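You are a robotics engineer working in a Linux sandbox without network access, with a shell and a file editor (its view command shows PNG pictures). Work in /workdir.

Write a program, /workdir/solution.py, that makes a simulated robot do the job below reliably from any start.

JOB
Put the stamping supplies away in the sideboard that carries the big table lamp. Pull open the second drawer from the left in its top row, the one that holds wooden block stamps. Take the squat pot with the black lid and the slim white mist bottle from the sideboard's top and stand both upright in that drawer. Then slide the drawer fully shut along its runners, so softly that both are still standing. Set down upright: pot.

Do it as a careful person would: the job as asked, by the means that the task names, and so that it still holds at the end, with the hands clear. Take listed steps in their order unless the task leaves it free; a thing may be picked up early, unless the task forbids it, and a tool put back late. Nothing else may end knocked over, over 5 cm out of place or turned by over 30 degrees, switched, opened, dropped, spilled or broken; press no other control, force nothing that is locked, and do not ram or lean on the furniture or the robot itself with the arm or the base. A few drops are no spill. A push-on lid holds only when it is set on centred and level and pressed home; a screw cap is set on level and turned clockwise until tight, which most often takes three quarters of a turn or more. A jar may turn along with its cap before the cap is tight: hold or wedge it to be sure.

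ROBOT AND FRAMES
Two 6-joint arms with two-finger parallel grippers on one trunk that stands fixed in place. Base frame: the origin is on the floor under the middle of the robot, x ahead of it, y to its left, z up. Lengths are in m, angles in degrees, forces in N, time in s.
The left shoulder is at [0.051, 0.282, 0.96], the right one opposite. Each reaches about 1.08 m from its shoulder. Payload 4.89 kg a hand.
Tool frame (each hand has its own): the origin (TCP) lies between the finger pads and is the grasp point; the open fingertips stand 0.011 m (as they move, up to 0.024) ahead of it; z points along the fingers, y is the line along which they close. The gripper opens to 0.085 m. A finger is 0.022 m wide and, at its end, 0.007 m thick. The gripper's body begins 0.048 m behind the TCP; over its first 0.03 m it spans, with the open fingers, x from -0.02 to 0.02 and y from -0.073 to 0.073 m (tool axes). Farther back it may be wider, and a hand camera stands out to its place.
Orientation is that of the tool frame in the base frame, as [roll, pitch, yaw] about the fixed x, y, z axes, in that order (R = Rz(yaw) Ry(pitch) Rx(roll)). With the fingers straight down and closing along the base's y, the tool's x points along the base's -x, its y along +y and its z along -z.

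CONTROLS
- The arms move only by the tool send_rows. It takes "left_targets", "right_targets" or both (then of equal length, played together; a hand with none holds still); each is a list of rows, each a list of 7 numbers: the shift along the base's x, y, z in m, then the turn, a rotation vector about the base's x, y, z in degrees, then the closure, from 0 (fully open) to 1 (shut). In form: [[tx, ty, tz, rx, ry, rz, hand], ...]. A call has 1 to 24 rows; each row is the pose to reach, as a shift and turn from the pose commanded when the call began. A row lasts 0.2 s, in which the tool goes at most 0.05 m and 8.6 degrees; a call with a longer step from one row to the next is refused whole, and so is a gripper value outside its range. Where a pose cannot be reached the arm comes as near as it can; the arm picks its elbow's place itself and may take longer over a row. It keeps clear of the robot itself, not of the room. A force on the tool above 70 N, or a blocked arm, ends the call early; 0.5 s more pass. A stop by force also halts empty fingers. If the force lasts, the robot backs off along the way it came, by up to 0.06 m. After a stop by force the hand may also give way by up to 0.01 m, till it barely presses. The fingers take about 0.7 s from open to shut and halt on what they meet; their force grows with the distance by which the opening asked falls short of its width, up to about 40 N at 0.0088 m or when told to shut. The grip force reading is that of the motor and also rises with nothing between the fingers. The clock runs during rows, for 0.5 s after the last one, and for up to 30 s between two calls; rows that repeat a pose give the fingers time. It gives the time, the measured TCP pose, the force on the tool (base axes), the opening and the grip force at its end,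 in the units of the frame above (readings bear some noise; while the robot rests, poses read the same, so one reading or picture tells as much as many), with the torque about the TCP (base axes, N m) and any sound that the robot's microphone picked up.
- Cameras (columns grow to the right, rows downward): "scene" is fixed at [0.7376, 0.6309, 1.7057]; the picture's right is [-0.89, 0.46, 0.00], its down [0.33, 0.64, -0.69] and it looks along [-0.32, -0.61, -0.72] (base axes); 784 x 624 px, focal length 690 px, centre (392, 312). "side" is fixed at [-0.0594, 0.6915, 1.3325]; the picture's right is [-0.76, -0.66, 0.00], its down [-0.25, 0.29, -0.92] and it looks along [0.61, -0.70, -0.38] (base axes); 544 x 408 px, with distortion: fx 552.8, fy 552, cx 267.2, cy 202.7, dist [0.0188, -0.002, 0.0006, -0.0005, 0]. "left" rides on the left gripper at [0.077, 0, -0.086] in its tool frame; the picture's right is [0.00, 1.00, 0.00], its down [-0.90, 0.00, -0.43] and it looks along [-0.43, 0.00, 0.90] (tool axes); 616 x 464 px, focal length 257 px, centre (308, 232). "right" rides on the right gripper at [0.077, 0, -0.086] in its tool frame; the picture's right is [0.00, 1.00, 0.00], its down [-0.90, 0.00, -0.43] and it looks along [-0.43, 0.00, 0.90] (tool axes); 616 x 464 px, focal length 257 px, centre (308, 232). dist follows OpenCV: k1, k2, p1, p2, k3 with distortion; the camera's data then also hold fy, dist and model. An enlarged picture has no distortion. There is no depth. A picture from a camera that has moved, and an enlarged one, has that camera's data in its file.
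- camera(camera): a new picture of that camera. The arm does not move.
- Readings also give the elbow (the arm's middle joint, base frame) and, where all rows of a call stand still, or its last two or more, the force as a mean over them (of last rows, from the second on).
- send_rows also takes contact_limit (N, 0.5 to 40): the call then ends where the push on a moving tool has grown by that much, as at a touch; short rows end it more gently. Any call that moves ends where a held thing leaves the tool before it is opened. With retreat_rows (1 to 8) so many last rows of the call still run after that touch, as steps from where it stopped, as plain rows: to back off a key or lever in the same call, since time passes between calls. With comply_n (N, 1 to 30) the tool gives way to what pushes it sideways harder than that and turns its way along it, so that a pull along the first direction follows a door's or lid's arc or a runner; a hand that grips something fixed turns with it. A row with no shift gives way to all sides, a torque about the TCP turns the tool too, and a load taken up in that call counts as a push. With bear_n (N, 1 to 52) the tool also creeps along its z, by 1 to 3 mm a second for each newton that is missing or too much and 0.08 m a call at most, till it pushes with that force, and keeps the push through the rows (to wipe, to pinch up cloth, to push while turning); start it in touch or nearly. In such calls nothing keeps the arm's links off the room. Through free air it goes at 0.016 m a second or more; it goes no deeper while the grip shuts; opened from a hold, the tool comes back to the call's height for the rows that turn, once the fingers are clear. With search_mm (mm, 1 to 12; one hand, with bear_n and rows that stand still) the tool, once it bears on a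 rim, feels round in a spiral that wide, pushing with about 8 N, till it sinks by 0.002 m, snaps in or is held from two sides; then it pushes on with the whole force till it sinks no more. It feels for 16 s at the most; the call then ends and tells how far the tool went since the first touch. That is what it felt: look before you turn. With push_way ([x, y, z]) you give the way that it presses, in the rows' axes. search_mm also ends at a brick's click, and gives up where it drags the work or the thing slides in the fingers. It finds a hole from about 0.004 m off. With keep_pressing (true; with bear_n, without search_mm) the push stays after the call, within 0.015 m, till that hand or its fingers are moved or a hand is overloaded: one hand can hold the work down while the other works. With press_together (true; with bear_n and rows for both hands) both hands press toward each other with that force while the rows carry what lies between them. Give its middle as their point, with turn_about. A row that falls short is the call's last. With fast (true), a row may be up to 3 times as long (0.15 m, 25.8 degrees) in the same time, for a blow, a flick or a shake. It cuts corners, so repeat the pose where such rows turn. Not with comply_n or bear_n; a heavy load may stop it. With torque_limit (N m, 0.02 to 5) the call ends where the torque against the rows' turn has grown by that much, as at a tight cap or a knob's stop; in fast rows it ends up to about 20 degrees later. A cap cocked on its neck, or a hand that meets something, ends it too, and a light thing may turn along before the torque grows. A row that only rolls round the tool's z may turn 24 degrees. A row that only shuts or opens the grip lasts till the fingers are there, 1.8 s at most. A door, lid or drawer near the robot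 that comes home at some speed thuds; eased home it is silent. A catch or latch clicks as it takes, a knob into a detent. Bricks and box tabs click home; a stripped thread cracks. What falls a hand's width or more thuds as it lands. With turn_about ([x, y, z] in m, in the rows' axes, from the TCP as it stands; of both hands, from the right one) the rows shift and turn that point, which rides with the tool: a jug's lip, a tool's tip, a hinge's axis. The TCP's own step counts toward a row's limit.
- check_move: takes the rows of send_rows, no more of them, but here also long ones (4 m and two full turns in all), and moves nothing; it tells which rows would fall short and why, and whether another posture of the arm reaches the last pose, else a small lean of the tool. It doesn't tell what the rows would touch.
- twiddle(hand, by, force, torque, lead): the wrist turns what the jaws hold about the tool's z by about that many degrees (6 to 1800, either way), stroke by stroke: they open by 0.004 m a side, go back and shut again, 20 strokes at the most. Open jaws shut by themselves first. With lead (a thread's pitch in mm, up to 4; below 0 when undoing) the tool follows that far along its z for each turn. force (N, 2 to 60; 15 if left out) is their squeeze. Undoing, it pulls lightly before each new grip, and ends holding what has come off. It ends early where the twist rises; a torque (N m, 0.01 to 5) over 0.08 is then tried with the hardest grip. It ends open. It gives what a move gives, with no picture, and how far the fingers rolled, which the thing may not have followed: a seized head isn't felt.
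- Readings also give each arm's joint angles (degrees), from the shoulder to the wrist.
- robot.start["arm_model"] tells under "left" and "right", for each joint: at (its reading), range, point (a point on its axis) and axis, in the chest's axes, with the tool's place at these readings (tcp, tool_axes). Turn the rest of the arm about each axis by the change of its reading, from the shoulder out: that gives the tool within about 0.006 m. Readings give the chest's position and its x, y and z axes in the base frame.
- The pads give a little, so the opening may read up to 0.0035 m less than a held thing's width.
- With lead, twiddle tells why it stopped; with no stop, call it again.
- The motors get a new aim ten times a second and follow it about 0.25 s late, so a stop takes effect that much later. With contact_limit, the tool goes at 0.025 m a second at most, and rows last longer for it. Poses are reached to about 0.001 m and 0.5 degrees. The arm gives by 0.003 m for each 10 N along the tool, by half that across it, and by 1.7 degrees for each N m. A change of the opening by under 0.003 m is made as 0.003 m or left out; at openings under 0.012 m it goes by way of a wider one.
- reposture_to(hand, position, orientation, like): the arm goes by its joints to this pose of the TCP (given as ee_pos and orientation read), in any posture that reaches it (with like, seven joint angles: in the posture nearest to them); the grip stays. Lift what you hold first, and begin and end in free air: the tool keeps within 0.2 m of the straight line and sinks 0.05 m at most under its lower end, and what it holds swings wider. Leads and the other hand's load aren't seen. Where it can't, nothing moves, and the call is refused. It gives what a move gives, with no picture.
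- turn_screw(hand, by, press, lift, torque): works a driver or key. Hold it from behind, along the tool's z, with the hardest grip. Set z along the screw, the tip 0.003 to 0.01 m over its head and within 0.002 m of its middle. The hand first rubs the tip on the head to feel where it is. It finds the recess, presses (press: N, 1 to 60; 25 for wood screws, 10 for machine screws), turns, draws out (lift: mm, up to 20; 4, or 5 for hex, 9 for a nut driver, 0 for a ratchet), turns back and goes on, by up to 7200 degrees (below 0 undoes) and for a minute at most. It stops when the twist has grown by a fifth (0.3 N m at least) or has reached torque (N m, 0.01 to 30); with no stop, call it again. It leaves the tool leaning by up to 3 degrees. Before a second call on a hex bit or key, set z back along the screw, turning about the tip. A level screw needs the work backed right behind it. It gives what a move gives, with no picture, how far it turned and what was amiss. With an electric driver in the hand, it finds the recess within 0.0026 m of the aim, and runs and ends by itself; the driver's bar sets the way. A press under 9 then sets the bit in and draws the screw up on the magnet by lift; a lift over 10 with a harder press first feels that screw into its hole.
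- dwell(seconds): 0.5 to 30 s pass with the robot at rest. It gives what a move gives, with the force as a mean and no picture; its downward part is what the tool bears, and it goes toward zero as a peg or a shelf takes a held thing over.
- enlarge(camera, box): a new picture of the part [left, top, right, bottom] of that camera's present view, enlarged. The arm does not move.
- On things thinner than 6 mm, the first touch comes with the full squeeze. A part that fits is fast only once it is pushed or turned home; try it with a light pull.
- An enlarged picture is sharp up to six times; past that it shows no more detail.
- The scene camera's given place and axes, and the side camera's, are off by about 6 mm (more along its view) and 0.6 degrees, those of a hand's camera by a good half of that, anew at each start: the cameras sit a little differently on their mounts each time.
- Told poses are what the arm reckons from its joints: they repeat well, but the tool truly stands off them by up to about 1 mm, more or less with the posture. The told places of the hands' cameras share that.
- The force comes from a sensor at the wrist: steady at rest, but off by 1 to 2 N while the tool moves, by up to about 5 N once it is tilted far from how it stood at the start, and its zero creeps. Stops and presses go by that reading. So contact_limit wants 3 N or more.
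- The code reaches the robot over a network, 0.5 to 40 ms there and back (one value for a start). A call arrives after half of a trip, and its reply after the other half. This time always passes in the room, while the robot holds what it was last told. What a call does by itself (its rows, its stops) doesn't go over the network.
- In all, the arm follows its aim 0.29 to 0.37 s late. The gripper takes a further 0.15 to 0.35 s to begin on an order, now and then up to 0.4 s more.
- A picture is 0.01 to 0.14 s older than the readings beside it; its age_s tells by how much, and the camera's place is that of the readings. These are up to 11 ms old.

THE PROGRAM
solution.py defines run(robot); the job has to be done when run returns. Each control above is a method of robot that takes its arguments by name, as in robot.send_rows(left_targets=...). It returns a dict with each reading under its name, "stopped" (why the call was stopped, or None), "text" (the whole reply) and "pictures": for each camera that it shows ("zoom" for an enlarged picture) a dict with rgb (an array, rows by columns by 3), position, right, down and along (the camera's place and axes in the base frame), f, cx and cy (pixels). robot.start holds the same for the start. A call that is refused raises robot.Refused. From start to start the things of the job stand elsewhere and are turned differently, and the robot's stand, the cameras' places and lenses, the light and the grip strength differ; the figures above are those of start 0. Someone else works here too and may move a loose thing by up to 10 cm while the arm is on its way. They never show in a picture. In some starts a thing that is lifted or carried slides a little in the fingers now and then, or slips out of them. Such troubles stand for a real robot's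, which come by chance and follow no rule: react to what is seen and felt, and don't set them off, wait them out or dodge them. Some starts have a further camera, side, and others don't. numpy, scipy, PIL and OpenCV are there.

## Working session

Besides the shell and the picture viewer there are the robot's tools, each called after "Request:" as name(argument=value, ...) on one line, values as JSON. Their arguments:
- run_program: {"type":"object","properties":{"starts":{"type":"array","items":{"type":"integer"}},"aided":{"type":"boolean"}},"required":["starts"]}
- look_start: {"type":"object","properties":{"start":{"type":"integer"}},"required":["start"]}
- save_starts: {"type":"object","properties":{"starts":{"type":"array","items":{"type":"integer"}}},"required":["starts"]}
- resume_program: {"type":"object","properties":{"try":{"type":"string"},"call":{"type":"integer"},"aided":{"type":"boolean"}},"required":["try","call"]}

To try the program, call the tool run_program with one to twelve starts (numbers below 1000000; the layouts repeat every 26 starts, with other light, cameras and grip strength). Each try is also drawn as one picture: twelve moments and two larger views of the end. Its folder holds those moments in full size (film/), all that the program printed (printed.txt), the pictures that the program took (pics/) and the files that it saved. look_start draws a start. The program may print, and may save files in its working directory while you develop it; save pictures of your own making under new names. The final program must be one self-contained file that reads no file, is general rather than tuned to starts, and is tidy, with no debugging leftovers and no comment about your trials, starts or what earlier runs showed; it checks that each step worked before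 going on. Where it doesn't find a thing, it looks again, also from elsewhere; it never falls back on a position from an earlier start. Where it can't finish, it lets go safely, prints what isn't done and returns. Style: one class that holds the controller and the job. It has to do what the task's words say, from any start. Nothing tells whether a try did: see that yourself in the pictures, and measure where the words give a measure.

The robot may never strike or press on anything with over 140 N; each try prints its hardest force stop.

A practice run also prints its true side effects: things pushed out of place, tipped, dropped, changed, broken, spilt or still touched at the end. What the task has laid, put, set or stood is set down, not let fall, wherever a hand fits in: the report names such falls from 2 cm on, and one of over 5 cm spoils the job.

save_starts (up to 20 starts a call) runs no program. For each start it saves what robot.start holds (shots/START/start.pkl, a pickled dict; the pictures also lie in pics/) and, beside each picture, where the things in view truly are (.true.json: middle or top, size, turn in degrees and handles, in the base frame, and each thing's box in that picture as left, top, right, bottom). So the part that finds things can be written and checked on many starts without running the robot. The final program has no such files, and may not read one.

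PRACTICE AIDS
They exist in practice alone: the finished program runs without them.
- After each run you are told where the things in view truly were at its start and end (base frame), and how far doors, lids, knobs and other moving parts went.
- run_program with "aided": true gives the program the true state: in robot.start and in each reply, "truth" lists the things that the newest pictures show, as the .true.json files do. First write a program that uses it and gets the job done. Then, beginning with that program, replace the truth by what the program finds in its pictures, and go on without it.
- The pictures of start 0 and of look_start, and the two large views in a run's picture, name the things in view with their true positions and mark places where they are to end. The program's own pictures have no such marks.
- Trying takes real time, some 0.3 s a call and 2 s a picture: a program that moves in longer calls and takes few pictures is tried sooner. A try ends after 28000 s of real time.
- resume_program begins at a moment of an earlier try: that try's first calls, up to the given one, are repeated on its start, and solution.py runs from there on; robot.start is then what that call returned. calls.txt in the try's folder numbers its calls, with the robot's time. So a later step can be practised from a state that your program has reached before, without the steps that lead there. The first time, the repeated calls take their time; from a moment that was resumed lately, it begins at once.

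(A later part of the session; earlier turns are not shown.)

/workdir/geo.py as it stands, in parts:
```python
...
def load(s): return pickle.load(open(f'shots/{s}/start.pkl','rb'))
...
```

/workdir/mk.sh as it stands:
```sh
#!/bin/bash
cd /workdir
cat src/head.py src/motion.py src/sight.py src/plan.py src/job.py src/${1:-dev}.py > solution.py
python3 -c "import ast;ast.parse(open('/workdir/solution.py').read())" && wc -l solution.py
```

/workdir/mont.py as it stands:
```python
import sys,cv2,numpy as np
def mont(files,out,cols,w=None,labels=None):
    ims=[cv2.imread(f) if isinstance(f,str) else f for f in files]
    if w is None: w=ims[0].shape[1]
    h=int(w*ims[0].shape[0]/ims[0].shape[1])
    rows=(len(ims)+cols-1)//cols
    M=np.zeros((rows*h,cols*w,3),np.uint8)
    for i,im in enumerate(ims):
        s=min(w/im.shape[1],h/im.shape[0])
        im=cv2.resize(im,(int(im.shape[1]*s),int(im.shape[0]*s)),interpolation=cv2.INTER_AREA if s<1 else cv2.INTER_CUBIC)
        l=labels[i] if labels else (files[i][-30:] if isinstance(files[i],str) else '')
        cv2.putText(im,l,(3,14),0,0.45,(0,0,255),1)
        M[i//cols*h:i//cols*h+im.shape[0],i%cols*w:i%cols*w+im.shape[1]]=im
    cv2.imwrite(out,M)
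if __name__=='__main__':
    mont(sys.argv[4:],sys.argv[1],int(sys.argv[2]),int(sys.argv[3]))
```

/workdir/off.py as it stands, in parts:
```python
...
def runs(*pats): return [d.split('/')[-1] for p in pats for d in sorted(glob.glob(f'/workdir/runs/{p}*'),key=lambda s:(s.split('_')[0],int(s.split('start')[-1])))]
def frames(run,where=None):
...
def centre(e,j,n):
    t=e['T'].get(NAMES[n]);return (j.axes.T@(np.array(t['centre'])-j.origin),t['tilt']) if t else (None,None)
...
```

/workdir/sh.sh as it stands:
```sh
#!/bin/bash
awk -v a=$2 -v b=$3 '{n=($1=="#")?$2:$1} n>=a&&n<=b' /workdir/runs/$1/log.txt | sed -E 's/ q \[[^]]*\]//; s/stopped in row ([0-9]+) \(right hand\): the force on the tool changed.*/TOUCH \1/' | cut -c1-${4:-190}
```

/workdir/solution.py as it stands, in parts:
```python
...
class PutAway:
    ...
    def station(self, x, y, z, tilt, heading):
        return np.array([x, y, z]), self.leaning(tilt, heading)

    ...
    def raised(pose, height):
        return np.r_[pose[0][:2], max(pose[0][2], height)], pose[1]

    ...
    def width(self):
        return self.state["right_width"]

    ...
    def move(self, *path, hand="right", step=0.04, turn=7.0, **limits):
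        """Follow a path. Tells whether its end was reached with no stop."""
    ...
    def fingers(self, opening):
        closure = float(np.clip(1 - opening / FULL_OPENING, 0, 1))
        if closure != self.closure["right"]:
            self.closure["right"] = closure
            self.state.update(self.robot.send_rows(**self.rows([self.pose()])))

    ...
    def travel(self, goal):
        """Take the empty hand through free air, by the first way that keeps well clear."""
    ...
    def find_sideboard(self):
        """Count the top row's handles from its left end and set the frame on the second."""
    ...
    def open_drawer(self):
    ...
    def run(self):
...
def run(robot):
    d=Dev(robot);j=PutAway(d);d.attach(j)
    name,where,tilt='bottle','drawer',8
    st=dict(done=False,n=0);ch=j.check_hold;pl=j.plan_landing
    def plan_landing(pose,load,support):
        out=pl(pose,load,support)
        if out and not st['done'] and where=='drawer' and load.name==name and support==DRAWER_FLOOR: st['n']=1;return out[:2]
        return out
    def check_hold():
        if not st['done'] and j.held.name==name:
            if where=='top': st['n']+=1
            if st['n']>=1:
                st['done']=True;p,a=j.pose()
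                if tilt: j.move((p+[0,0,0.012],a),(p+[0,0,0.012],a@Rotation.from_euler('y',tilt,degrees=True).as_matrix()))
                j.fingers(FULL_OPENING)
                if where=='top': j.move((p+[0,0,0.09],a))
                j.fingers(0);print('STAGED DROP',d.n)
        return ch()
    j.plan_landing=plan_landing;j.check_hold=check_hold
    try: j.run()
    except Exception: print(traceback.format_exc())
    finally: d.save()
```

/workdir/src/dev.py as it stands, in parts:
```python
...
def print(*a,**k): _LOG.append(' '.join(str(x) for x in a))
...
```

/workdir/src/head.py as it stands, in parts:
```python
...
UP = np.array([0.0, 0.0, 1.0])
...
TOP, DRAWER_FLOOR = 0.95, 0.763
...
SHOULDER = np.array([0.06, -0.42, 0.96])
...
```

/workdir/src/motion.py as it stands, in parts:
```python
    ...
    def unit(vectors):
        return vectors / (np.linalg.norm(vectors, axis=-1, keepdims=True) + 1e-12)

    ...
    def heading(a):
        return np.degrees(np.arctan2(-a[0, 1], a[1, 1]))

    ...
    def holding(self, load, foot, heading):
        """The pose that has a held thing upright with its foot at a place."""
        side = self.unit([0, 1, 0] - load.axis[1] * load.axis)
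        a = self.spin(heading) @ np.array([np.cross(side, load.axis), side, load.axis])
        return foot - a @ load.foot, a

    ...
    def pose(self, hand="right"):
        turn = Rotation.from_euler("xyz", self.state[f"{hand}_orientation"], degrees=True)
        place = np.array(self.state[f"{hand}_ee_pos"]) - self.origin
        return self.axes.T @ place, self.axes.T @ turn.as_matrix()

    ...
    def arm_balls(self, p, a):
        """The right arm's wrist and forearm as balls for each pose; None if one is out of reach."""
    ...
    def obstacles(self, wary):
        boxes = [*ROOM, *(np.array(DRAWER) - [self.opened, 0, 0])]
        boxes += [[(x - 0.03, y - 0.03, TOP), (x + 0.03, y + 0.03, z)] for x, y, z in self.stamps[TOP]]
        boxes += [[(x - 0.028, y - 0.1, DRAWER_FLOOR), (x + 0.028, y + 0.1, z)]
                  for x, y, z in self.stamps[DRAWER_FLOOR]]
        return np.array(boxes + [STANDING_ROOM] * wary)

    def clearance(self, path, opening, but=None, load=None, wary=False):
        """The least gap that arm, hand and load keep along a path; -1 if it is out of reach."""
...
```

```bash
cd /workdir && for r in 013_start27 013_start46; do n=$(grep STAGED runs/$r/log.txt | awk '{print $3}'); echo == $r $n; ./sh.sh $r $((n-4)) 300 210 | grep -v "^# [0-9]* t.* w [0-9.]* *$" | grep -v "note_stamps\|survey" | sed -E 's/ +/ /g' | head -42; done
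```

```text
== 013_start27 115
 111 see_hold None len 0.065 tilt 0 true [-3. -1. 6.] 0 err [-1. 0. -0.] mark 0.74 
 111 carry True 
 111 plan_landing [-0.111 0.025 0.838] 105 
# 114 t 161.9 r 1 [-0.1106 0.0202 1.0523] F [0.5, -0.2, 0.4] w 0.0852 ['heard: thud']
 115 bring False 
 115 bring False 
 116 let_go False 
 116 deliver None 
 120 recognise bottle [-0.11 0.005 0.783] up 0.0 mark 0.98 err [-1. 0. -1.] tilt 89; pot [-0.113 0.102 0.763] up 1.0 mark 0.93 err [-2. 1. 0.] tilt 0; 
 120 plan_grasp bottle heading -75 tilt 0 open 0.085 
 123 track [ 0.0004 -0.0008 0. ] bottle [-0.11 0.002 0.783] up 0.0 mark 0.99 err [-0. -3. -1.] tilt 89; 
 125 track [ 0.0004 -0.0007 0. ] bottle [-0.11 0.002 0.783] up 0.0 mark 0.99 err [-0. -3. -1.] tilt 89; 
 127 track [ 0.0009 -0.0013 0. ] bottle [-0.11 0.002 0.783] up 0.0 mark 0.99 err [-0. -3. -1.] tilt 89; 
 129 track [ 0.0004 -0.0018 0. ] bottle [-0.109 0.002 0.783] up 0.0 mark 0.98 err [ 0. -3. -1.] tilt 89; 
 131 track [ 0.0012 -0.0013 0. ] bottle [-0.108 0.001 0.783] up 0.0 mark 0.98 err [ 1. -4. -1.] tilt 89; 
 133 pick True 
 133 plan_landing None 
 133 bring False 
 133 plan_landing [ 0.06 -0.31 1.025] -15 
 136 see_hold None len 0.064 tilt 0 true [-3. 0. 9.] 1 err [-1. -0. 0.] mark 0.69 
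 136 bring True 
# 137 t 202.6 r 24 [ 0.0518 -0.3088 1.0144] F [-1.3, -0.6, 2.0] w 0.0396 ["TOUCH 21
 138 see_hold None len 0.060 tilt 0 true [-4. 0. 8.] 1 err [-1. -0. 4.] mark 0.75 
 141 let_go True 
 141 deliver None 
 142 recognise pot [-0.113 0.102 0.763] up 1.0 mark 0.93 err [-2. 1. 0.] tilt 0; 
 146 recognise pot [-0.113 0.102 0.763] up 1.0 mark 0.93 err [-2. 1. 0.] tilt 0; bottle [ 0.062 -0.309 0.95 ] up 1.0 mark 0.95 err [ 1. 1. -0.] tilt 0; 
 146 plan_grasp pot heading 105 tilt 25 open 0.07 
 146 plan_grasp bottle heading 45 tilt 36 open 0.085 
 146 plan_route [[0.062, -0.309, 0.97, 45.0], [0.065, -0.1, 0.97, 20.0]] 
 150 track [-0.0008 -0.0015 0. ] pot [-0.113 0.1 0.763] up 1.0 mark 0.95 err [-2. -0. 0.] tilt 0; 
 152 track [-0.0007 -0.0014 0. ] pot [-0.114 0.101 0.763] up 1.0 mark 0.93 err [-3. 0. 0.] tilt 0; 
 154 track [-0.0008 -0.0011 0. ] pot [-0.114 0.099 0.763] up 1.0 mark 0.93 err [-3. -1. 0.] tilt 0; 
 156 track [-0.0006 -0.002 0. ] pot [-0.114 0.102 0.763] up 1.0 mark 0.92 err [-3. 2. 0.] tilt 0; 
 158 track [-0.0008 -0.002 0. ] pot [-0.114 0.1 0.763] up 1.0 mark 0.91 err [-3. -0. 0.] tilt 0; 
 160 pick True 
 160 plan_landing [-0.111 0.1 0.781] 105 
 162 see_hold None len 0.031 tilt 0 true [-3. -1. 6.] 0 err [-0. -2. 0.] mark 0.67 
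 162 bring True 
# 163 t 236.3 r 10 [-0.1113 0.0967 0.8016] F [0.8, 0.3, 1.0] w 0.054 ["TOUCH 7
 164 see_hold None len 0.031 tilt 0 true [-2. -1. 6.] 0 err [-0. -1. 0.] mark 0.76 
 167 let_go True 
== 013_start46 108
 104 see_hold None len 0.066 tilt 0 true [-2. -1. 6.] 0 err [-1. 1. -1.] mark 0.67 
 104 carry True 
 104 plan_landing [-0.066 0.07 0.838] 105 
# 107 t 148.6 r 1 [-0.0646 0.0645 1.0528] F [0.1, 1.0, 0.2] w 0.0851 ['heard: thud']
 108 bring False 
 108 bring False 
 110 let_go False 
 110 deliver None 
 114 recognise bottle [-0.066 0.052 0.783] up 0.0 mark 0.98 err [-3. 6. -1.] tilt 89; pot [-0.113 0.106 0.763] up 1.0 mark 0.94 err [-4. 6. 0.] tilt 0; 
 114 plan_grasp None 
 117 recognise bottle [-0.066 0.052 0.783] up 0.0 mark 0.98 err [-3. 6. -1.] tilt 89; pot [-0.113 0.106 0.763] up 1.0 mark 0.94 err [-4. 6. 0.] tilt 0; 
 120 recognise bottle [-0.066 0.052 0.783] up 0.0 mark 0.98 err [-3. 6. -1.] tilt 89; pot [-0.113 0.106 0.763] up 1.0 mark 0.94 err [-4. 6. 0.] tilt 0; 
 120 plan_grasp None 
 123 recognise bottle [-0.066 0.052 0.783] up 0.0 mark 0.98 err [-3. 6. -1.] tilt 89; pot [-0.113 0.106 0.763] up 1.0 mark 0.94 err [-4. 6. 0.] tilt 0; 
 126 recognise bottle [-0.066 0.052 0.783] up 0.0 mark 0.98 err [-3. 6. -1.] tilt 89; pot [-0.113 0.106 0.763] up 1.0 mark 0.94 err [-4. 6. 0.] tilt 0; 
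 126 plan_grasp None 
 129 recognise bottle [-0.066 0.052 0.783] up 0.0 mark 0.98 err [-3. 6. -1.] tilt 89; pot [-0.113 0.106 0.763] up 1.0 mark 0.94 err [-4. 6. 0.] tilt 0; 
 132 recognise bottle [-0.066 0.052 0.783] up 0.0 mark 0.98 err [-3. 6. -1.] tilt 89; pot [-0.113 0.106 0.763] up 1.0 mark 0.94 err [-4. 6. 0.] tilt 0; 
 132 plan_grasp None 
 135 recognise bottle [-0.066 0.052 0.783] up 0.0 mark 0.98 err [-3. 6. -1.] tilt 89; pot [-0.113 0.106 0.763] up 1.0 mark 0.94 err [-4. 6. 0.] tilt 0; 
 138 recognise bottle [-0.066 0.052 0.783] up 0.0 mark 0.98 err [-3. 6. -1.] tilt 89; pot [-0.113 0.106 0.763] up 1.0 mark 0.94 err [-4. 6. 0.] tilt 0; 
 138 plan_grasp None 
 141 recognise bottle [-0.066 0.052 0.783] up 0.0 mark 0.98 err [-3. 6. -1.] tilt 89; pot [-0.113 0.106 0.763] up 1.0 mark 0.94 err [-4. 6. 0.] tilt 0; 
 144 recognise bottle [-0.066 0.052 0.783] up 0.0 mark 0.98 err [-3. 6. -1.] tilt 89; pot [-0.113 0.106 0.763] up 1.0 mark 0.94 err [-4. 6. 0.] tilt 0; 
 144 plan_grasp None 
 147 recognise bottle [-0.066 0.052 0.783] up 0.0 mark 0.98 err [-3. 6. -1.] tilt 89; pot [-0.113 0.106 0.763] up 1.0 mark 0.94 err [-4. 6. 0.] tilt 0; 
 150 recognise bottle [-0.066 0.052 0.783] up 0.0 mark 0.98 err [-3. 6. -1.] tilt 89; pot [-0.113 0.106 0.763] up 1.0 mark 0.94 err [-4. 6. 0.] tilt 0; 
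 150 plan_grasp None 
 153 recognise bottle [-0.066 0.052 0.783] up 0.0 mark 0.98 err [-3. 6. -1.] tilt 89; pot [-0.113 0.106 0.763] up 1.0 mark 0.94 err [-4. 6. 0.] tilt 0; 
 156 recognise bottle [-0.066 0.052 0.783] up 0.0 mark 0.98 err [-3. 6. -1.] tilt 89; pot [-0.113 0.106 0.763] up 1.0 mark 0.94 err [-4. 6. 0.] tilt 0; 
 156 plan_grasp None 
 159 recognise bottle [-0.066 0.052 0.783] up 0.0 mark 0.98 err [-3. 6. -1.] tilt 89; pot [-0.113 0.106 0.763] up 1.0 mark 0.94 err [-4. 6. 0.] tilt 0; 
 162 recognise bottle [-0.066 0.052 0.783] up 0.0 mark 0.98 err [-3. 6. -1.] tilt 89; pot [-0.113 0.106 0.763] up 1.0 mark 0.94 err [-4. 6. 0.] tilt 0; 
 162 plan_grasp None 
 165 recognise bottle [-0.066 0.052 0.783] up 0.0 mark 0.98 err [-3. 6. -1.] tilt 89; pot [-0.113 0.106 0.763] up 1.0 mark 0.94 err [-4. 6. 0.] tilt 0; 
 168 recognise bottle [-0.066 0.052 0.783] up 0.0 mark 0.98 err [-3. 6. -1.] tilt 89; pot [-0.113 0.106 0.763] up 1.0 mark 0.94 err [-4. 6. 0.] tilt 0; 
 168 stow_things False 
```

```bash
cd /workdir && ./sh.sh 013_start27 167 300 230 | grep -v "^# [0-9]* t.* w [0-9.]* *$" | grep -v "note_stamps\|survey\|track\|see_hold" | sed -E 's/ +/ /g' | head -42; cat > w2.py <<'EOF'
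from off import *
import sys
ims=[]
for e,h,j in frames(sys.argv[1]):
    if e['n'] in map(int,sys.argv[2:]):
        im=e['bgr'];cv2.putText(im,str(e['n']),(5,20),0,.7,(0,255,255),2);ims.append(im)
while len(ims)%2: ims.append(ims[0]*0)
cv2.imwrite('v/w2.png',np.vstack([np.hstack(ims[i:i+2]) for i in range(0,len(ims),2)]))
EOF
python3 w2.py 013_start27 120 142 197 200
```

```text
 167 let_go True 
 167 deliver None 
 171 recognise bottle [ 0.062 -0.309 0.95 ] up 1.0 mark 0.95 err [ 1. 1. -0.] tilt 0; pot [-0.113 0.103 0.763] up 1.0 mark 0.95 err [-1. 1. 0.] tilt 0; 
 171 plan_grasp bottle heading 45 tilt 36 open 0.085 
 171 plan_route [[0.062, -0.309, 0.97, 45.0], [0.065, -0.1, 0.97, 20.0]] 
 182 pick True 
 182 plan_route [[0.059, -0.31, 0.97, 45.218], [0.065, -0.1, 0.97, 20.0]] 
 188 carry True 
 188 plan_landing [-0.066 0.07 0.838] 105 
 190 bring True 
# 191 t 279.0 r 23 [-0.0688 0.0686 0.85 ] F [0.8, 0.0, -1.3] w 0.0396 ['the right forearm leant on something, up to 72 N', 'hardest press of base, trunk or arm so far: 72 N', 'stops so far: 1', 'stopped in row 23 (right hand): 
# 193 t 280.4 r 9 [-0.0693 0.0688 0.845 ] F [1.3, -1.0, -0.1] w 0.0396 ['hardest press of base, trunk or arm so far: 72 N', 'stops so far: 1', "TOUCH 4
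# 195 t 281.6 r 8 [-0.0695 0.0691 0.844 ] F [0.6, -0.6, 0.1] w 0.0396 ['hardest press of base, trunk or arm so far: 72 N', 'stops so far: 1', "TOUCH 3
# 197 t 283.2 r 1 [-0.0691 0.0685 0.845 ] F [1.0, -0.2, 0.3] w 0.0615 ['hardest press of base, trunk or arm so far: 72 N', 'stops so far: 1']
# 198 t 284.7 r 4 [-0.0658 0.0573 0.8604] F [1.4, 0.0, -0.1] w 0.0615 ['hardest press of base, trunk or arm so far: 72 N', 'stops so far: 1']
# 199 t 286.6 r 6 [-0.0673 0.0571 0.9532] F [1.1, -0.8, -0.1] w 0.0615 ['hardest press of base, trunk or arm so far: 72 N', 'stops so far: 1']
 199 let_go False 
 199 deliver None 
# 200 t 287.8 r 1 [-0.0673 0.0571 0.9532] F [1.2, -0.8, 0.0] w 0.0852 ['hardest press of base, trunk or arm so far: 72 N', 'stops so far: 1']
 200 travel False 
 200 travel False 
 200 travel False 
 200 travel False 
 200 travel False 
 200 travel False 
 200 travel False 
 200 travel False 
 200 travel False 
 200 travel False 
 200 travel False 
 200 travel False 
 200 travel False 
 200 travel False 
 200 travel False 
 200 travel False 
 200 travel False 
 200 travel False 
 200 travel False 
 200 travel False 
 200 travel False 
 200 travel False 
 200 travel False 
```

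View /workdir/v/w2.png

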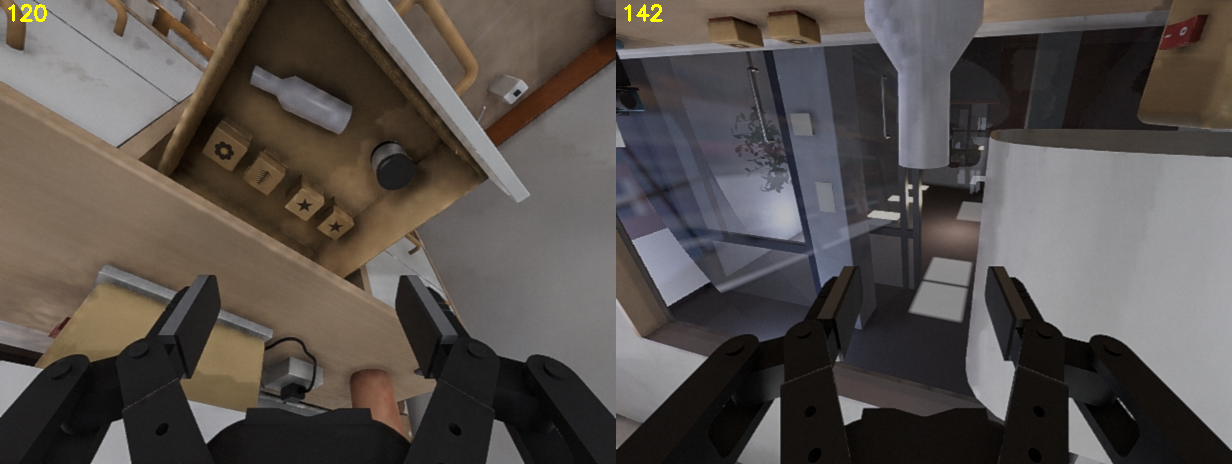

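```bash
cd /workdir && grep "^# 191 " runs/013_start27/log.txt; cat > w3.py <<'EOF'
from off import *
import sys
def gaps(j,p,a):
    B=j.arm_balls(p[None],a[None])[0];low,high=j.obstacles(False).transpose(1,0,2)
    c=B[:,None,:3];d=np.linalg.norm(c-np.clip(c,low,high),axis=2)-B[:,3:]
    return B,d.min(1),d.argmin(1)
for e,h,j in frames('013_start27',['let_go']):
    if e['n'] in(192,196):
        p,a=j.pose();print(e['n'],p,j.heading(a),e['state']['right_joint angles'],j.axes.T@(e['state']['right_elbow']-j.origin),j.origin)
        B,d,k=gaps(j,p,a)
        for x in zip(B[:,:3],d.round(4),k): print('  ',*x)
        print(j.clearance([j.holding(j.held,np.array([-.066,.07,DRAWER_FLOOR]),105)]*2,.06,'bottle'))
res=[]
for r in runs('010','011','012'):
    for e,h,j in frames(r,['let_go','pick','set_down']):
        p,a=j.pose();B,d,k=gaps(j,p,a);res.append((round(d.min(),4),r,e['n'],int(d.argmin()),int(k[d.argmin()]),p.round(3)))
for x in sorted(res,key=lambda x:x[0])[:14]: print(x)
EOF
python3 w3.py
```

```text
# 191 t 279.0 r 23 [-0.0688  0.0686  0.85  ] F [0.8, 0.0, -1.3] w 0.0396 q [41, 57, 0, 60, 136, 58, -58] ['the right forearm leant on something, up to 72 N', 'hardest press of base, trunk or arm so far: 72 N', 'stops so far: 1', 'stopped in row 23 (right hand): the arm was blocked (forearm on something outside); the commanded pose is now the measured one']
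192 [-0.0688  0.0686  0.85  ] 105.07490709954902 [41.5, 57.1, 0.0, 60.0, 136.4, 58.6, -58.7] [-0.2839 -0.4594  1.1908] [0.6069 0.2816 0.    ]
   [-0.0332 -0.0855  1.0651] 0.0839 0
   [-0.0719 -0.1024  1.0284] 0.0772 0
   [-0.1227 -0.1474  1.0045] 0.0537 7
   [-0.1072 -0.1336  1.0118] 0.0698 7
   [-0.0628 -0.1838  1.0118] 0.0597 0
   [-0.0018 -0.2527  1.0118] 0.0229 0
   [-0.0184 -0.234   1.0118] 0.0297 0
   [-0.0576 -0.2686  1.0386] 0.0745 0
   [-0.0968 -0.3033  1.0655] 0.1208 0
   [-0.1359 -0.338   1.0923] 0.1677 0
   [-0.1751 -0.3726  1.1192] 0.2147 0
   [-0.2273 -0.4189  1.155 ] 0.2777 0
0.007349570339580364
196 [-0.0695  0.0691  0.844 ] 105.13414852916141 [41.5, 57.5, 0.0, 60.1, 136.9, 58.6, -58.6] [-0.283  -0.4587  1.1881] [0.6069 0.2816 0.    ]
   [-0.0334 -0.0849  1.0591] 0.0786 0
   [-0.0721 -0.1018  1.0224] 0.0736 0
   [-0.123  -0.1469  0.9987] 0.0493 7
   [-0.1075 -0.1331  1.0059] 0.0657 7
   [-0.063  -0.1832  1.0059] 0.0565 0
   [-0.002  -0.2521  1.0059] 0.0174 0
   [-0.0186 -0.2334  1.0059] 0.0248 0
   [-0.0576 -0.2679  1.0332] 0.0704 0
   [-0.0965 -0.3025  1.0605] 0.1172 0
   [-0.1355 -0.337   1.0878] 0.1643 0
   [-0.1745 -0.3715  1.1151] 0.2116 0
   [-0.2265 -0.4176  1.1515] 0.2748 0
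0.004140211536005572
(np.float64(0.0131), '012_start17', 58, 5, 0, array([-0.107,  0.098,  0.802]))
(np.float64(0.0169), '012_start17', 97, 5, 0, array([-0.107,  0.021,  0.833]))
(np.float64(0.0182), '012_start19', 59, 5, 0, array([-0.106,  0.097,  0.802]))
(np.float64(0.0184), '012_start20', 64, 2, 7, array([-0.109,  0.097,  0.802]))
(np.float64(0.0188), '012_start7', 56, 2, 7, array([-0.11 ,  0.097,  0.802]))
(np.float64(0.019), '012_start22', 60, 2, 7, array([-0.111,  0.096,  0.801]))
(np.float64(0.0195), '012_start18', 68, 2, 7, array([-0.109,  0.097,  0.801]))
(np.float64(0.0195), '012_start21', 60, 2, 7, array([-0.109,  0.098,  0.802]))
(np.float64(0.0199), '012_start25', 59, 2, 7, array([-0.108,  0.097,  0.803]))
(np.float64(0.0205), '012_start24', 56, 2, 7, array([-0.109,  0.097,  0.802]))
(np.float64(0.0243), '012_start22', 96, 2, 7, array([-0.111,  0.021,  0.834]))
(np.float64(0.0245), '012_start19', 99, 5, 0, array([-0.105,  0.021,  0.833]))
(np.float64(0.0248), '012_start18', 105, 2, 7, array([-0.109,  0.02 ,  0.834]))
(np.float64(0.0248), '012_start21', 97, 2, 7, array([-0.108,  0.021,  0.833]))
```

```bash
cd /workdir && ls runs/013_start27/film; python3 - <<'EOF'
import pickle,pprint,glob
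s=pickle.load(open(sorted(glob.glob('/workdir/shots/*/start.pkl'))[0],'rb'))
m=s['arm_model']['right']
import numpy as np
np.set_printoptions(precision=4,suppress=True)
for k,v in m.items():
    if isinstance(v,list) and isinstance(v[0],dict):
        for q in v: print(q)
    else: print(k,v)
EOF
```

```text
00_0s.png
01_20s.png
02_38s.png
03_58s.png
04_77s.png
05_94s.png
06_124s.png
07_146s.png
08_175s.png
09_206s.png
10_246s.png
11_288s.png
at [22.3, 0.51, 0.0, 78.5, 79.0, 89.99, 22.32]
range [[-170.0, 170.0], [-95.0, 112.0], [0.0, 0.0], [2.0, 164.0], [-66.0, 273.0], [-170.0, 170.0], [-175.0, 175.0]]
point [[0.06, -0.42, 0.0], [0.0076, -0.2923, 0.0], [0.0076, -0.2923, 0.0], [0.0608, -0.4121, 0.425], [0.4168, -0.2661, 0.4997], [0.3686, -0.1486, 0.4997], [0.4612, -0.1106, 0.3997]]
axis [[0.0, 0.0, 1.0], [-0.3795, 0.9252, 0.0], [0.0, 0.0, 0.0], [-0.3795, 0.9252, 0.0], [0.3795, -0.9252, 0.0], [-0.9252, -0.3795, 0.0001], [-0.0001, 0.0001, -1.0]]
slides [False, False, False, False, False, False, False]
tcp [0.4611, -0.1106, 0.2577]
tool_axes [[-1.0, 0.0003, 0.0001], [0.0003, 1.0, 0.0001], [-0.0001, 0.0001, -1.0]]
```

```bash
cd /workdir && grep -l "leant" runs/*/log.txt runs/*/printed.txt 2>/dev/null; grep -h "leant" runs/00*/log.txt runs/00*/printed.txt runs/01[0-2]*/log.txt 2>/dev/null | cut -c1-260 | head; grep "^# 19[0-5] " runs/013_start27/log.txt | cut -c1-400; grep "^# 189 " runs/013_start27/log.txt; cat > w4.py <<'EOF'
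from off import *
from w3g import gaps
for r,n in(('012_start17',58),('012_start17',97),('012_start19',59),('013_start27',196)):
  for e,h,j in frames(r,['let_go']):
    if e['n']==n:
        p,a=j.pose();B,d,k=gaps(j,p,a);end=B[6,:3];print(r,n,'end',end,'side',j.unit(end-B[5,:3]),'dir',j.unit(end-B[7,:3]),d[5])
EOF
sed -n '1p;3,6p' w3.py > w3g.py; python3 w4.py
```

```text
runs/008_start10/log.txt
runs/008_start14/log.txt
runs/013_start27/log.txt
# 92 t 161.2 r 20 [ 0.0008 -0.0002  0.8596] F [0.1, 0.9, 0.8] w 0.0115 q [45, 58, 0, 78, 198, 79, 120] ['the right forearm leant on something, up to 10 N', 'heard: thud', "stopped in row 12 (right hand): the force on the tool changed by as much as was asked; t
# 80 t 130.9 r 21 [-0.0964  0.0146  0.8281] F [1.0, 0.8, 1.5] w 0.0392 q [41, 51, 0, 85, 175, 63, -29] ['the right forearm leant on something, up to 17 N', "stopped in row 18 (right hand): the force on the tool changed by as much as was asked; the commanded po
# 82 t 132.4 r 1 [-0.0972  0.0145  0.8281] F [1.0, 0.8, 1.4] w 0.0651 q [41, 51, 0, 85, 175, 63, -29] ['the right forearm leant on something, up to 5 N']
# 83 t 135.6 r 13 [-0.097   0.0149  1.1002] F [0.8, 0.3, 0.8] w 0.0651 q [41, 31, 0, 74, 144, 63, -29] ['the right forearm leant on something, up to 5 N']
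# 191 t 279.0 r 23 [-0.0688  0.0686  0.85  ] F [0.8, 0.0, -1.3] w 0.0396 q [41, 57, 0, 60, 136, 58, -58] ['the right forearm leant on something, up to 72 N', 'hardest press of base, trunk or arm so far: 72 N', 'stops so far: 1', 'stopped in row 23 (right hand): the arm was blocked (forearm on something outside); the commanded pose is now the measured one']
# 193 t 280.4 r 9 [-0.0693  0.0688  0.845 ] F [1.3, -1.0, -0.1] w 0.0396 q [41, 57, 0, 60, 136, 58, -58] ['hardest press of base, trunk or arm so far: 72 N', 'stops so far: 1', "stopped in row 4 (right hand): the force on the tool changed by as much as was asked; the commanded pose now lies on the row's line, as far along as t"]
# 195 t 281.6 r 8 [-0.0695  0.0691  0.844 ] F [0.6, -0.6, 0.1] w 0.0396 q [41, 57, 0, 60, 136, 58, -58] ['hardest press of base, trunk or arm so far: 72 N', 'stops so far: 1', "stopped in row 3 (right hand): the force on the tool changed by as much as was asked; the commanded pose now lies on the row's line, as far along as t"]
# 189 t 272.6 r 23 [-0.0658  0.0657  0.9099] F [1.6, -0.2, -0.2] w 0.0396 q [41, 53, 0, 56, 127, 58, -59] 
012_start17 58 end [-0.0339 -0.1587  0.9947] side [-0.788   0.6157  0.    ] dir [ 0.5753  0.7363 -0.3562] 0.01307594653560551
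012_start17 97 end [-0.0391 -0.2764  0.994 ] side [-0.7202  0.6938  0.    ] dir [ 0.5712  0.5928 -0.5677] 0.016859287459344757
012_start19 59 end [-0.041  -0.1634  0.9951] side [-0.7625  0.647   0.    ] dir [ 0.5682  0.6696 -0.4783] 0.01819971796634056
013_start27 196 end [-0.0186 -0.2334  1.0059] side [-0.6632  0.7484  0.    ] dir [ 0.6628  0.5874 -0.4643] 0.017397302029562474
```

```bash
cd /workdir && ./sh.sh 013_start27 188 197 200 | grep see_hold; grep -n "" runs/013_start27/calls.txt | sed -n '188,197p' | cut -c1-200; cat > w5.py <<'EOF'
from off import *
from w3g import gaps
for e,h,j in frames('013_start27',['let_go','bring']):
    if e['n']>189: print(e['n'],j.pose()[0],centre(e,j,'bottle'),centre(e,j,'pot'))
def end(q,o):
    q1,q2,q3=np.radians(q);d=np.array([np.cos(q1),np.sin(q1),0])
    f=d*np.sin(q2+q3)+UP*np.cos(q2+q3)
    return SHOULDER+.425*(d*np.sin(q2)+UP*np.cos(q2))+.392*f-o,f,np.cross(UP,d)
print(end([41.5,51.5,85.5],[.608,.282,0]));print(end([45.5,58.5,78.5],[.558,.332,0]))
EOF
python3 w5.py; python3 w2.py 013_start27 190 196
```

```text
    188 see_hold None len 0.066 tilt 0 true [-3.  0.  6.] 0 err [-1. -1. -2.] mark 0.77 
    190 see_hold None len 0.071 tilt 0 true [-2. -0.  7.] 0 err [-0. -1. -6.] mark 0.46 
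    192 see_hold None len 0.065 tilt 2 true [-3. -0.  6.] 2 err [ 0. -1. -1.] mark 0.41 
    194 see_hold None len 0.064 tilt 1 true [-3. -1.  6.] 1 err [-0. -2.  0.] mark 0.49 
    196 see_hold None len 0.064 tilt 1 true [-3. -0.  6.] 1 err [ 0. -2.  0.] mark 0.49 
188:188 267.2 s camera
189:189 272.6 s send_rows
190:190 272.6 s camera
191:191 279.0 s send_rows
192:192 279.0 s camera
193:193 280.4 s send_rows
194:194 280.4 s camera
195:195 281.6 s send_rows
196:196 281.7 s camera
197:197 283.2 s send_rows
190 [-0.0658  0.0657  0.9099] (array([-0.0669,  0.0714,  0.906 ]), 0) (array([-0.1119,  0.1014,  0.797 ]), 0)
192 [-0.0688  0.0686  0.85  ] (array([-0.0699,  0.0744,  0.847 ]), 2) (array([-0.1119,  0.1014,  0.797 ]), 0)
194 [-0.0693  0.0688  0.845 ] (array([-0.0699,  0.0754,  0.842 ]), 1) (array([-0.1129,  0.1024,  0.797 ]), 0)
196 [-0.0695  0.0691  0.844 ] (array([-0.0709,  0.0754,  0.841 ]), 1) (array([-0.1129,  0.1034,  0.797 ]), 0)
(array([-0.0987, -0.3045,  0.9379]), array([ 0.5108,  0.4519, -0.7314]), array([-0.6626,  0.749 ,  0.    ]))
(array([-0.0566, -0.3029,  0.8954]), array([ 0.478 ,  0.4864, -0.7314]), array([-0.7133,  0.7009,  0.    ]))
```

View /workdir/runs/013_start27/film/11_288s.png

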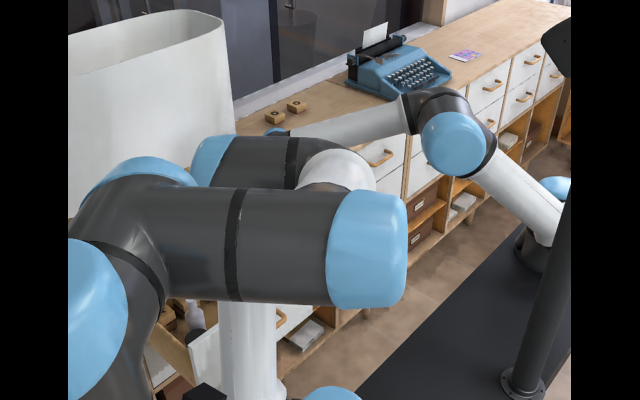

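```bash
cd /workdir && ./mk.sh && python3 - <<'EOF'
s=open('solution.py').read()
s=s.replace("    try: j.run()\n",'''    def probe(tag,x,y,z,tilt,h,d,n):
        p,a=j.station(x,y,z,tilt,h)
        j.move(j.raised(j.pose(),1.1),(np.r_[p[:2],1.1],a));j.move((p,a),step=0.02)
        for k in range(1,n):
            j.move((p+k*0.002*np.array(d),a),step=0.002,contact_limit=3)
            t=j.state['text']
            if 'leant' in t or j.state['stopped']: break
        q,b=j.pose();B=j.arm_balls(q[None],b[None])[0];low,high=j.obstacles(False).transpose(1,0,2)
        c=B[:,None,:3];g=np.linalg.norm(c-np.clip(c,low,high),axis=2)-B[:,3:]
        print('PROBE',tag,k,n,q,'end',B[6,:3],'side',j.unit(B[6,:3]-B[5,:3]),'dir',j.unit(B[6,:3]-B[7,:3]),'gap',g.min().round(4),np.unravel_index(g.argmin(),g.shape)[0],'all',round(j.clearance([(q,b)]*2,j.width()),4),re.findall('the right .* leant.*',t),bool(j.state['stopped']))
        j.move((p,a),step=0.01)
    try:
        j.find_sideboard();j.open_drawer();j.fingers(0.02)
        c=np.array(d.T['lamp sideboard second upper drawer']['centre']);print('PROBE origin',j.origin,c,j.opened)
        j.travel(j.station(-0.09,0.0,1.1,30,100))
        probe('A',-0.066,0.066,0.876,36,105,[0,0,-1],30)
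        probe('B',-0.112,0.097,0.802,25,105,[1,0,0],25)
        probe('C',-0.112,0.021,0.833,36,105,[1,0,0],25)
        probe('D',-0.112,0.021,0.80,36,105,[1,0,0],25)
        probe('E',-0.112,0.021,0.80,25,105,[1,0,0],25)
        probe('F',-0.09,0.06,0.87,36,90,[0,0,-1],35)
''')
open('solution.py','w').write(s)
EOF
```

```text
1025 solution.py
```

Request:
run_program(starts=[27,17], aided=true)

```text
start 27: the program ran to its end; ended at 222 s after 169 calls; force stops 0; side effects: none; picture: runs/014_start27/film.png
truly, at the start (base frame, m): lamp sideboard second upper drawer middle [0.76, 0.282, 0.813], slid to 0.0 (shut 0.0, open 0.26); primer pot middle [0.7, -0.571, 0.984], turned 89.0 degrees; ink mist bottle middle [0.873, -0.5, 1.017], turned -1.0 degrees
truly, at the end (base frame, m): lamp sideboard second upper drawer middle [0.519, 0.282, 0.813], slid to 0.2406 (shut 0.0, open 0.26); primer pot middle [0.7, -0.571, 0.984], turned 89.0 degrees; lamp sideboard second upper drawer top [0.559, 0.282, 0.763], turned -90.0 degrees; ink mist bottle middle [0.873, -0.5, 1.017], turned -1.0 degrees; star block stamp middle [0.629, 0.32, 0.805], turned -90.0 degrees; star block stamp middle [0.629, 0.39, 0.805], turned -90.0 degrees; flower block stamp middle [0.63, 0.319, 0.777], turned -90.0 degrees; star block stamp middle [0.629, 0.39, 0.777], turned -94.0 degrees; fern block stamp middle [0.629, 0.24, 0.805], turned -90.0 degrees; flower block stamp middle [0.628, 0.244, 0.777], turned -90.0 degrees; table lamp cord middle [0.82, 0.448, 0.964]; lamp sideboard second lower drawer middle [0.76, 0.282, 0.635], slid to 0.0 (shut 0.0, open 0.26); lamp sideboard first upper drawer middle [0.76, 0.645, 0.813], slid to 0.0 (shut 0.0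, open 0.26); table lamp middle [0.84, 0.255, 1.162], turned -90.0 degrees; table lamp plug middle [0.88, 0.5, 0.985], turned -90.0 degrees; slate paperweight middle [0.7, 0.73, 0.954], turned -80.0 degrees
truly, parts that move: lamp sideboard second upper drawer slides from 0 (shut) to 260 (open) mm: 0 at the start, 0 to 240.6 on the way, 240.6 at the end; lamp sideboard second lower drawer slides from 0 (shut) to 260 (open) mm: 0 at the start, 0 to 0 on the way, 0 at the end; lamp sideboard third upper drawer slides from 0 (shut) to 260 (open) mm: 0 at the start, 0 to 0 on the way, 0 at the end; lamp sideboard first upper drawer slides from 0 (shut) to 260 (open) mm: 0 at the start, 0 to 0 on the way, 0 at the end; table lamp switch turns from -12 (shut) to 12 (open) degrees: -12 at the start, -12 to -12 on the way, -12 at the end; lamp sideboard first lower drawer slides from 0 (shut) to 260 (open) mm: 0 at the start, 0 to 0 on the way, 0 at the end
# 169 t 221.6 r 7 [-0.0905  0.0602  0.8689] F [0.6, -0.6, 0.0] w 0.0204 q [43, 51, 0, 69, 147, 64, -40] ['the right forearm leant on something, up to 8 N']

start 17: the program ran to its end; ended at 163 s after 122 calls; force stops 0; side effects: none; picture: runs/014_start17/film.png
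truly, at the start (base frame, m): lamp sideboard second upper drawer middle [0.71, 0.332, 0.813], slid to 0.0 (shut 0.0, open 0.26); primer pot middle [0.612, -0.193, 0.984], turned -94.0 degrees; ink mist bottle middle [0.784, -0.539, 1.017], turned -125.0 degrees; table lamp middle [0.79, 0.305, 1.162], turned -90.0 degrees; table lamp switch middle [0.789, 0.179, 1.01], turned to -12.0 degrees (shut -12.0, open 12.0); table lamp cord middle [0.77, 0.497, 0.964]
truly, at the end (base frame, m): lamp sideboard second upper drawer middle [0.469, 0.332, 0.813], slid to 0.2405 (shut 0.0, open 0.26); primer pot middle [0.612, -0.193, 0.984], turned -94.0 degrees; lamp sideboard second upper drawer top [0.51, 0.332, 0.763], turned -90.0 degrees; ink mist bottle middle [0.784, -0.539, 1.017], turned -125.0 degrees; star block stamp middle [0.58, 0.37, 0.805], turned -90.0 degrees; star block stamp middle [0.58, 0.44, 0.805], turned -90.0 degrees; flower block stamp middle [0.58, 0.369, 0.777], turned -90.0 degrees; star block stamp middle [0.579, 0.44, 0.777], turned -94.0 degrees; fern block stamp middle [0.58, 0.29, 0.805], turned -90.0 degrees; flower block stamp middle [0.578, 0.294, 0.777], turned -90.0 degrees; table lamp cord middle [0.77, 0.497, 0.964]; lamp sideboard second lower drawer middle [0.71, 0.332, 0.635], slid to 0.0 (shut 0.0, open 0.26); lamp sideboard first upper drawer middle [0.71, 0.695, 0.813], slid to 0.0 (shut 0.0, open 0.26); table lamp middle [0.79, 0.305, 1.162], turned -90.0 degrees; table lamp switch middle [0.789, 0.179, 1.01], turned to -12.0 degrees (shut -12.0, open 12.0); table lamp plug middle [0.83, 0.55, 0.985], turned -90.0 degrees
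truly, parts that move: lamp sideboard second upper drawer slides from 0 (shut) to 260 (open) mm: 0 at the start, 0 to 240.5 on the way, 240.5 at the end; table lamp switch turns from -12 (shut) to 12 (open) degrees: -12 at the start, -12 to -12 on the way, -12 at the end; lamp sideboard second lower drawer slides from 0 (shut) to 260 (open) mm: 0 at the start, 0 to 0 on the way, 0 at the end; lamp sideboard third upper drawer slides from 0 (shut) to 260 (open) mm: 0 at the start, 0 to 0 on the way, 0 at the end; lamp sideboard first upper drawer slides from 0 (shut) to 260 (open) mm: 0 at the start, 0 to 0 on the way, 0 at the end; lamp sideboard first lower drawer slides from 0 (shut) to 260 (open) mm: 0 at the start, 0 to 0 on the way, 0 at the end
# 122 t 163.4 r 8 [-0.0903  0.0606  0.8688] F [0.2, 0.7, -1.4] w 0.0199 q [48, 54, 0, 65, 147, 67, -35] ['the right forearm leant on something, up to 8 N', 'hardest press of base, trunk or arm so far: 37 N']
```

```bash
cd /workdir && grep -h PROBE runs/014*/log.txt | sed -E 's/ +/ /g'
```

```text
PROBE origin [0.5594 0.3322 0. ] [0.469 0.332 0.813] 0.2419518312857609
PROBE A 13 30 [-0.0649 0.0669 0.8522] end [ 0.0022 -0.2321 1.0112] side [-0.7198 0.6942 0. ] dir [ 0.6305 0.6538 -0.4184] gap 0.0192 5 all 0.0114 ['the right forearm leant on something, up to 9 N'] False
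PROBE B 9 25 [-0.0946 0.0976 0.8017] end [-0.0236 -0.1609 0.994 ] side [-0.7791 0.627 0. ] dir [ 0.5893 0.7323 -0.3412] gap 0.0073 5 all 0.0073 ['the right forearm leant on something, up to 6 N'] False
PROBE C 11 25 [-0.0901 0.0216 0.8349] end [-0.0248 -0.2776 0.9958] side [-0.7071 0.7071 0. ] dir [ 0.5915 0.5915 -0.548 ] gap 0.0102 5 all 0.0102 ['the right forearm leant on something, up to 15 N'] False
PROBE D 3 25 [-0.109 0.0202 0.7989] end [-0.0396 -0.2774 0.9603] side [-0.7183 0.6957 0. ] dir [ 0.5505 0.5684 -0.6114] gap -0.0011 5 all -0.0011 ['the right forearm leant on something, up to 35 N'] False
PROBE E 15 25 [-0.0823 0.0209 0.8003] end [-0.0243 -0.24 0.9956] side [-0.7332 0.68 0. ] dir [ 0.5913 0.6374 -0.4941] gap 0.0095 5 all 0.0095 ['the right forearm leant on something, up to 11 N'] False
PROBE F 26 35 [-0.0896 0.06 0.8198] end [-0.0466 -0.2373 0.967 ] side [-0.751 0.6603 0. ] dir [ 0.5482 0.6235 -0.5574] gap -0.006 2 all -0.006 ['the right forearm leant on something, up to 9 N'] False
PROBE origin [0.6073 0.2813 0. ] [0.519 0.282 0.813] 0.24061246167058847
PROBE A 20 30 [-0.0668 0.0669 0.8384] end [-0.013 -0.2343 1.0035] side [-0.6581 0.7529 0. ] dir [ 0.6688 0.5845 -0.4594] gap 0.0134 5 all 0.0126 ['the right forearm leant on something, up to 15 N'] False
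PROBE B 21 25 [-0.0707 0.0974 0.8026] end [-0.017 -0.1648 0.9991] side [-0.7113 0.7029 0. ] dir [ 0.6589 0.6667 -0.3485] gap 0.0101 5 all 0.0101 ['the right forearm leant on something, up to 12 N'] False
PROBE C 24 25 [-0.0639 0.0215 0.8335] end [-0.018 -0.2811 1.0011] side [-0.6219 0.7831 0. ] dir [ 0.663 0.5265 -0.5322] gap 0.0131 5 all 0.0095 [] False
PROBE D 12 25 [-0.0881 0.0212 0.7999] end [-0.0382 -0.2809 0.9667] side [-0.6369 0.771 0. ] dir [ 0.6139 0.5071 -0.605 ] gap 0.0016 5 all 0.0016 ['the right forearm leant on something, up to 9 N'] False
PROBE E 24 25 [-0.065 0.0212 0.7997] end [-0.0239 -0.243 0.9989] side [-0.6588 0.7523 0. ] dir [ 0.6533 0.5722 -0.4958] gap 0.0131 5 all 0.013 [] False
PROBE F 23 35 [-0.0892 0.0598 0.8245] end [-0.0626 -0.2405 0.976 ] side [-0.6891 0.7247 0. ] dir [ 0.5913 0.5622 -0.5782] gap -0.0058 2 all -0.0058 ['the right forearm leant on something, up to 7 N'] False
```

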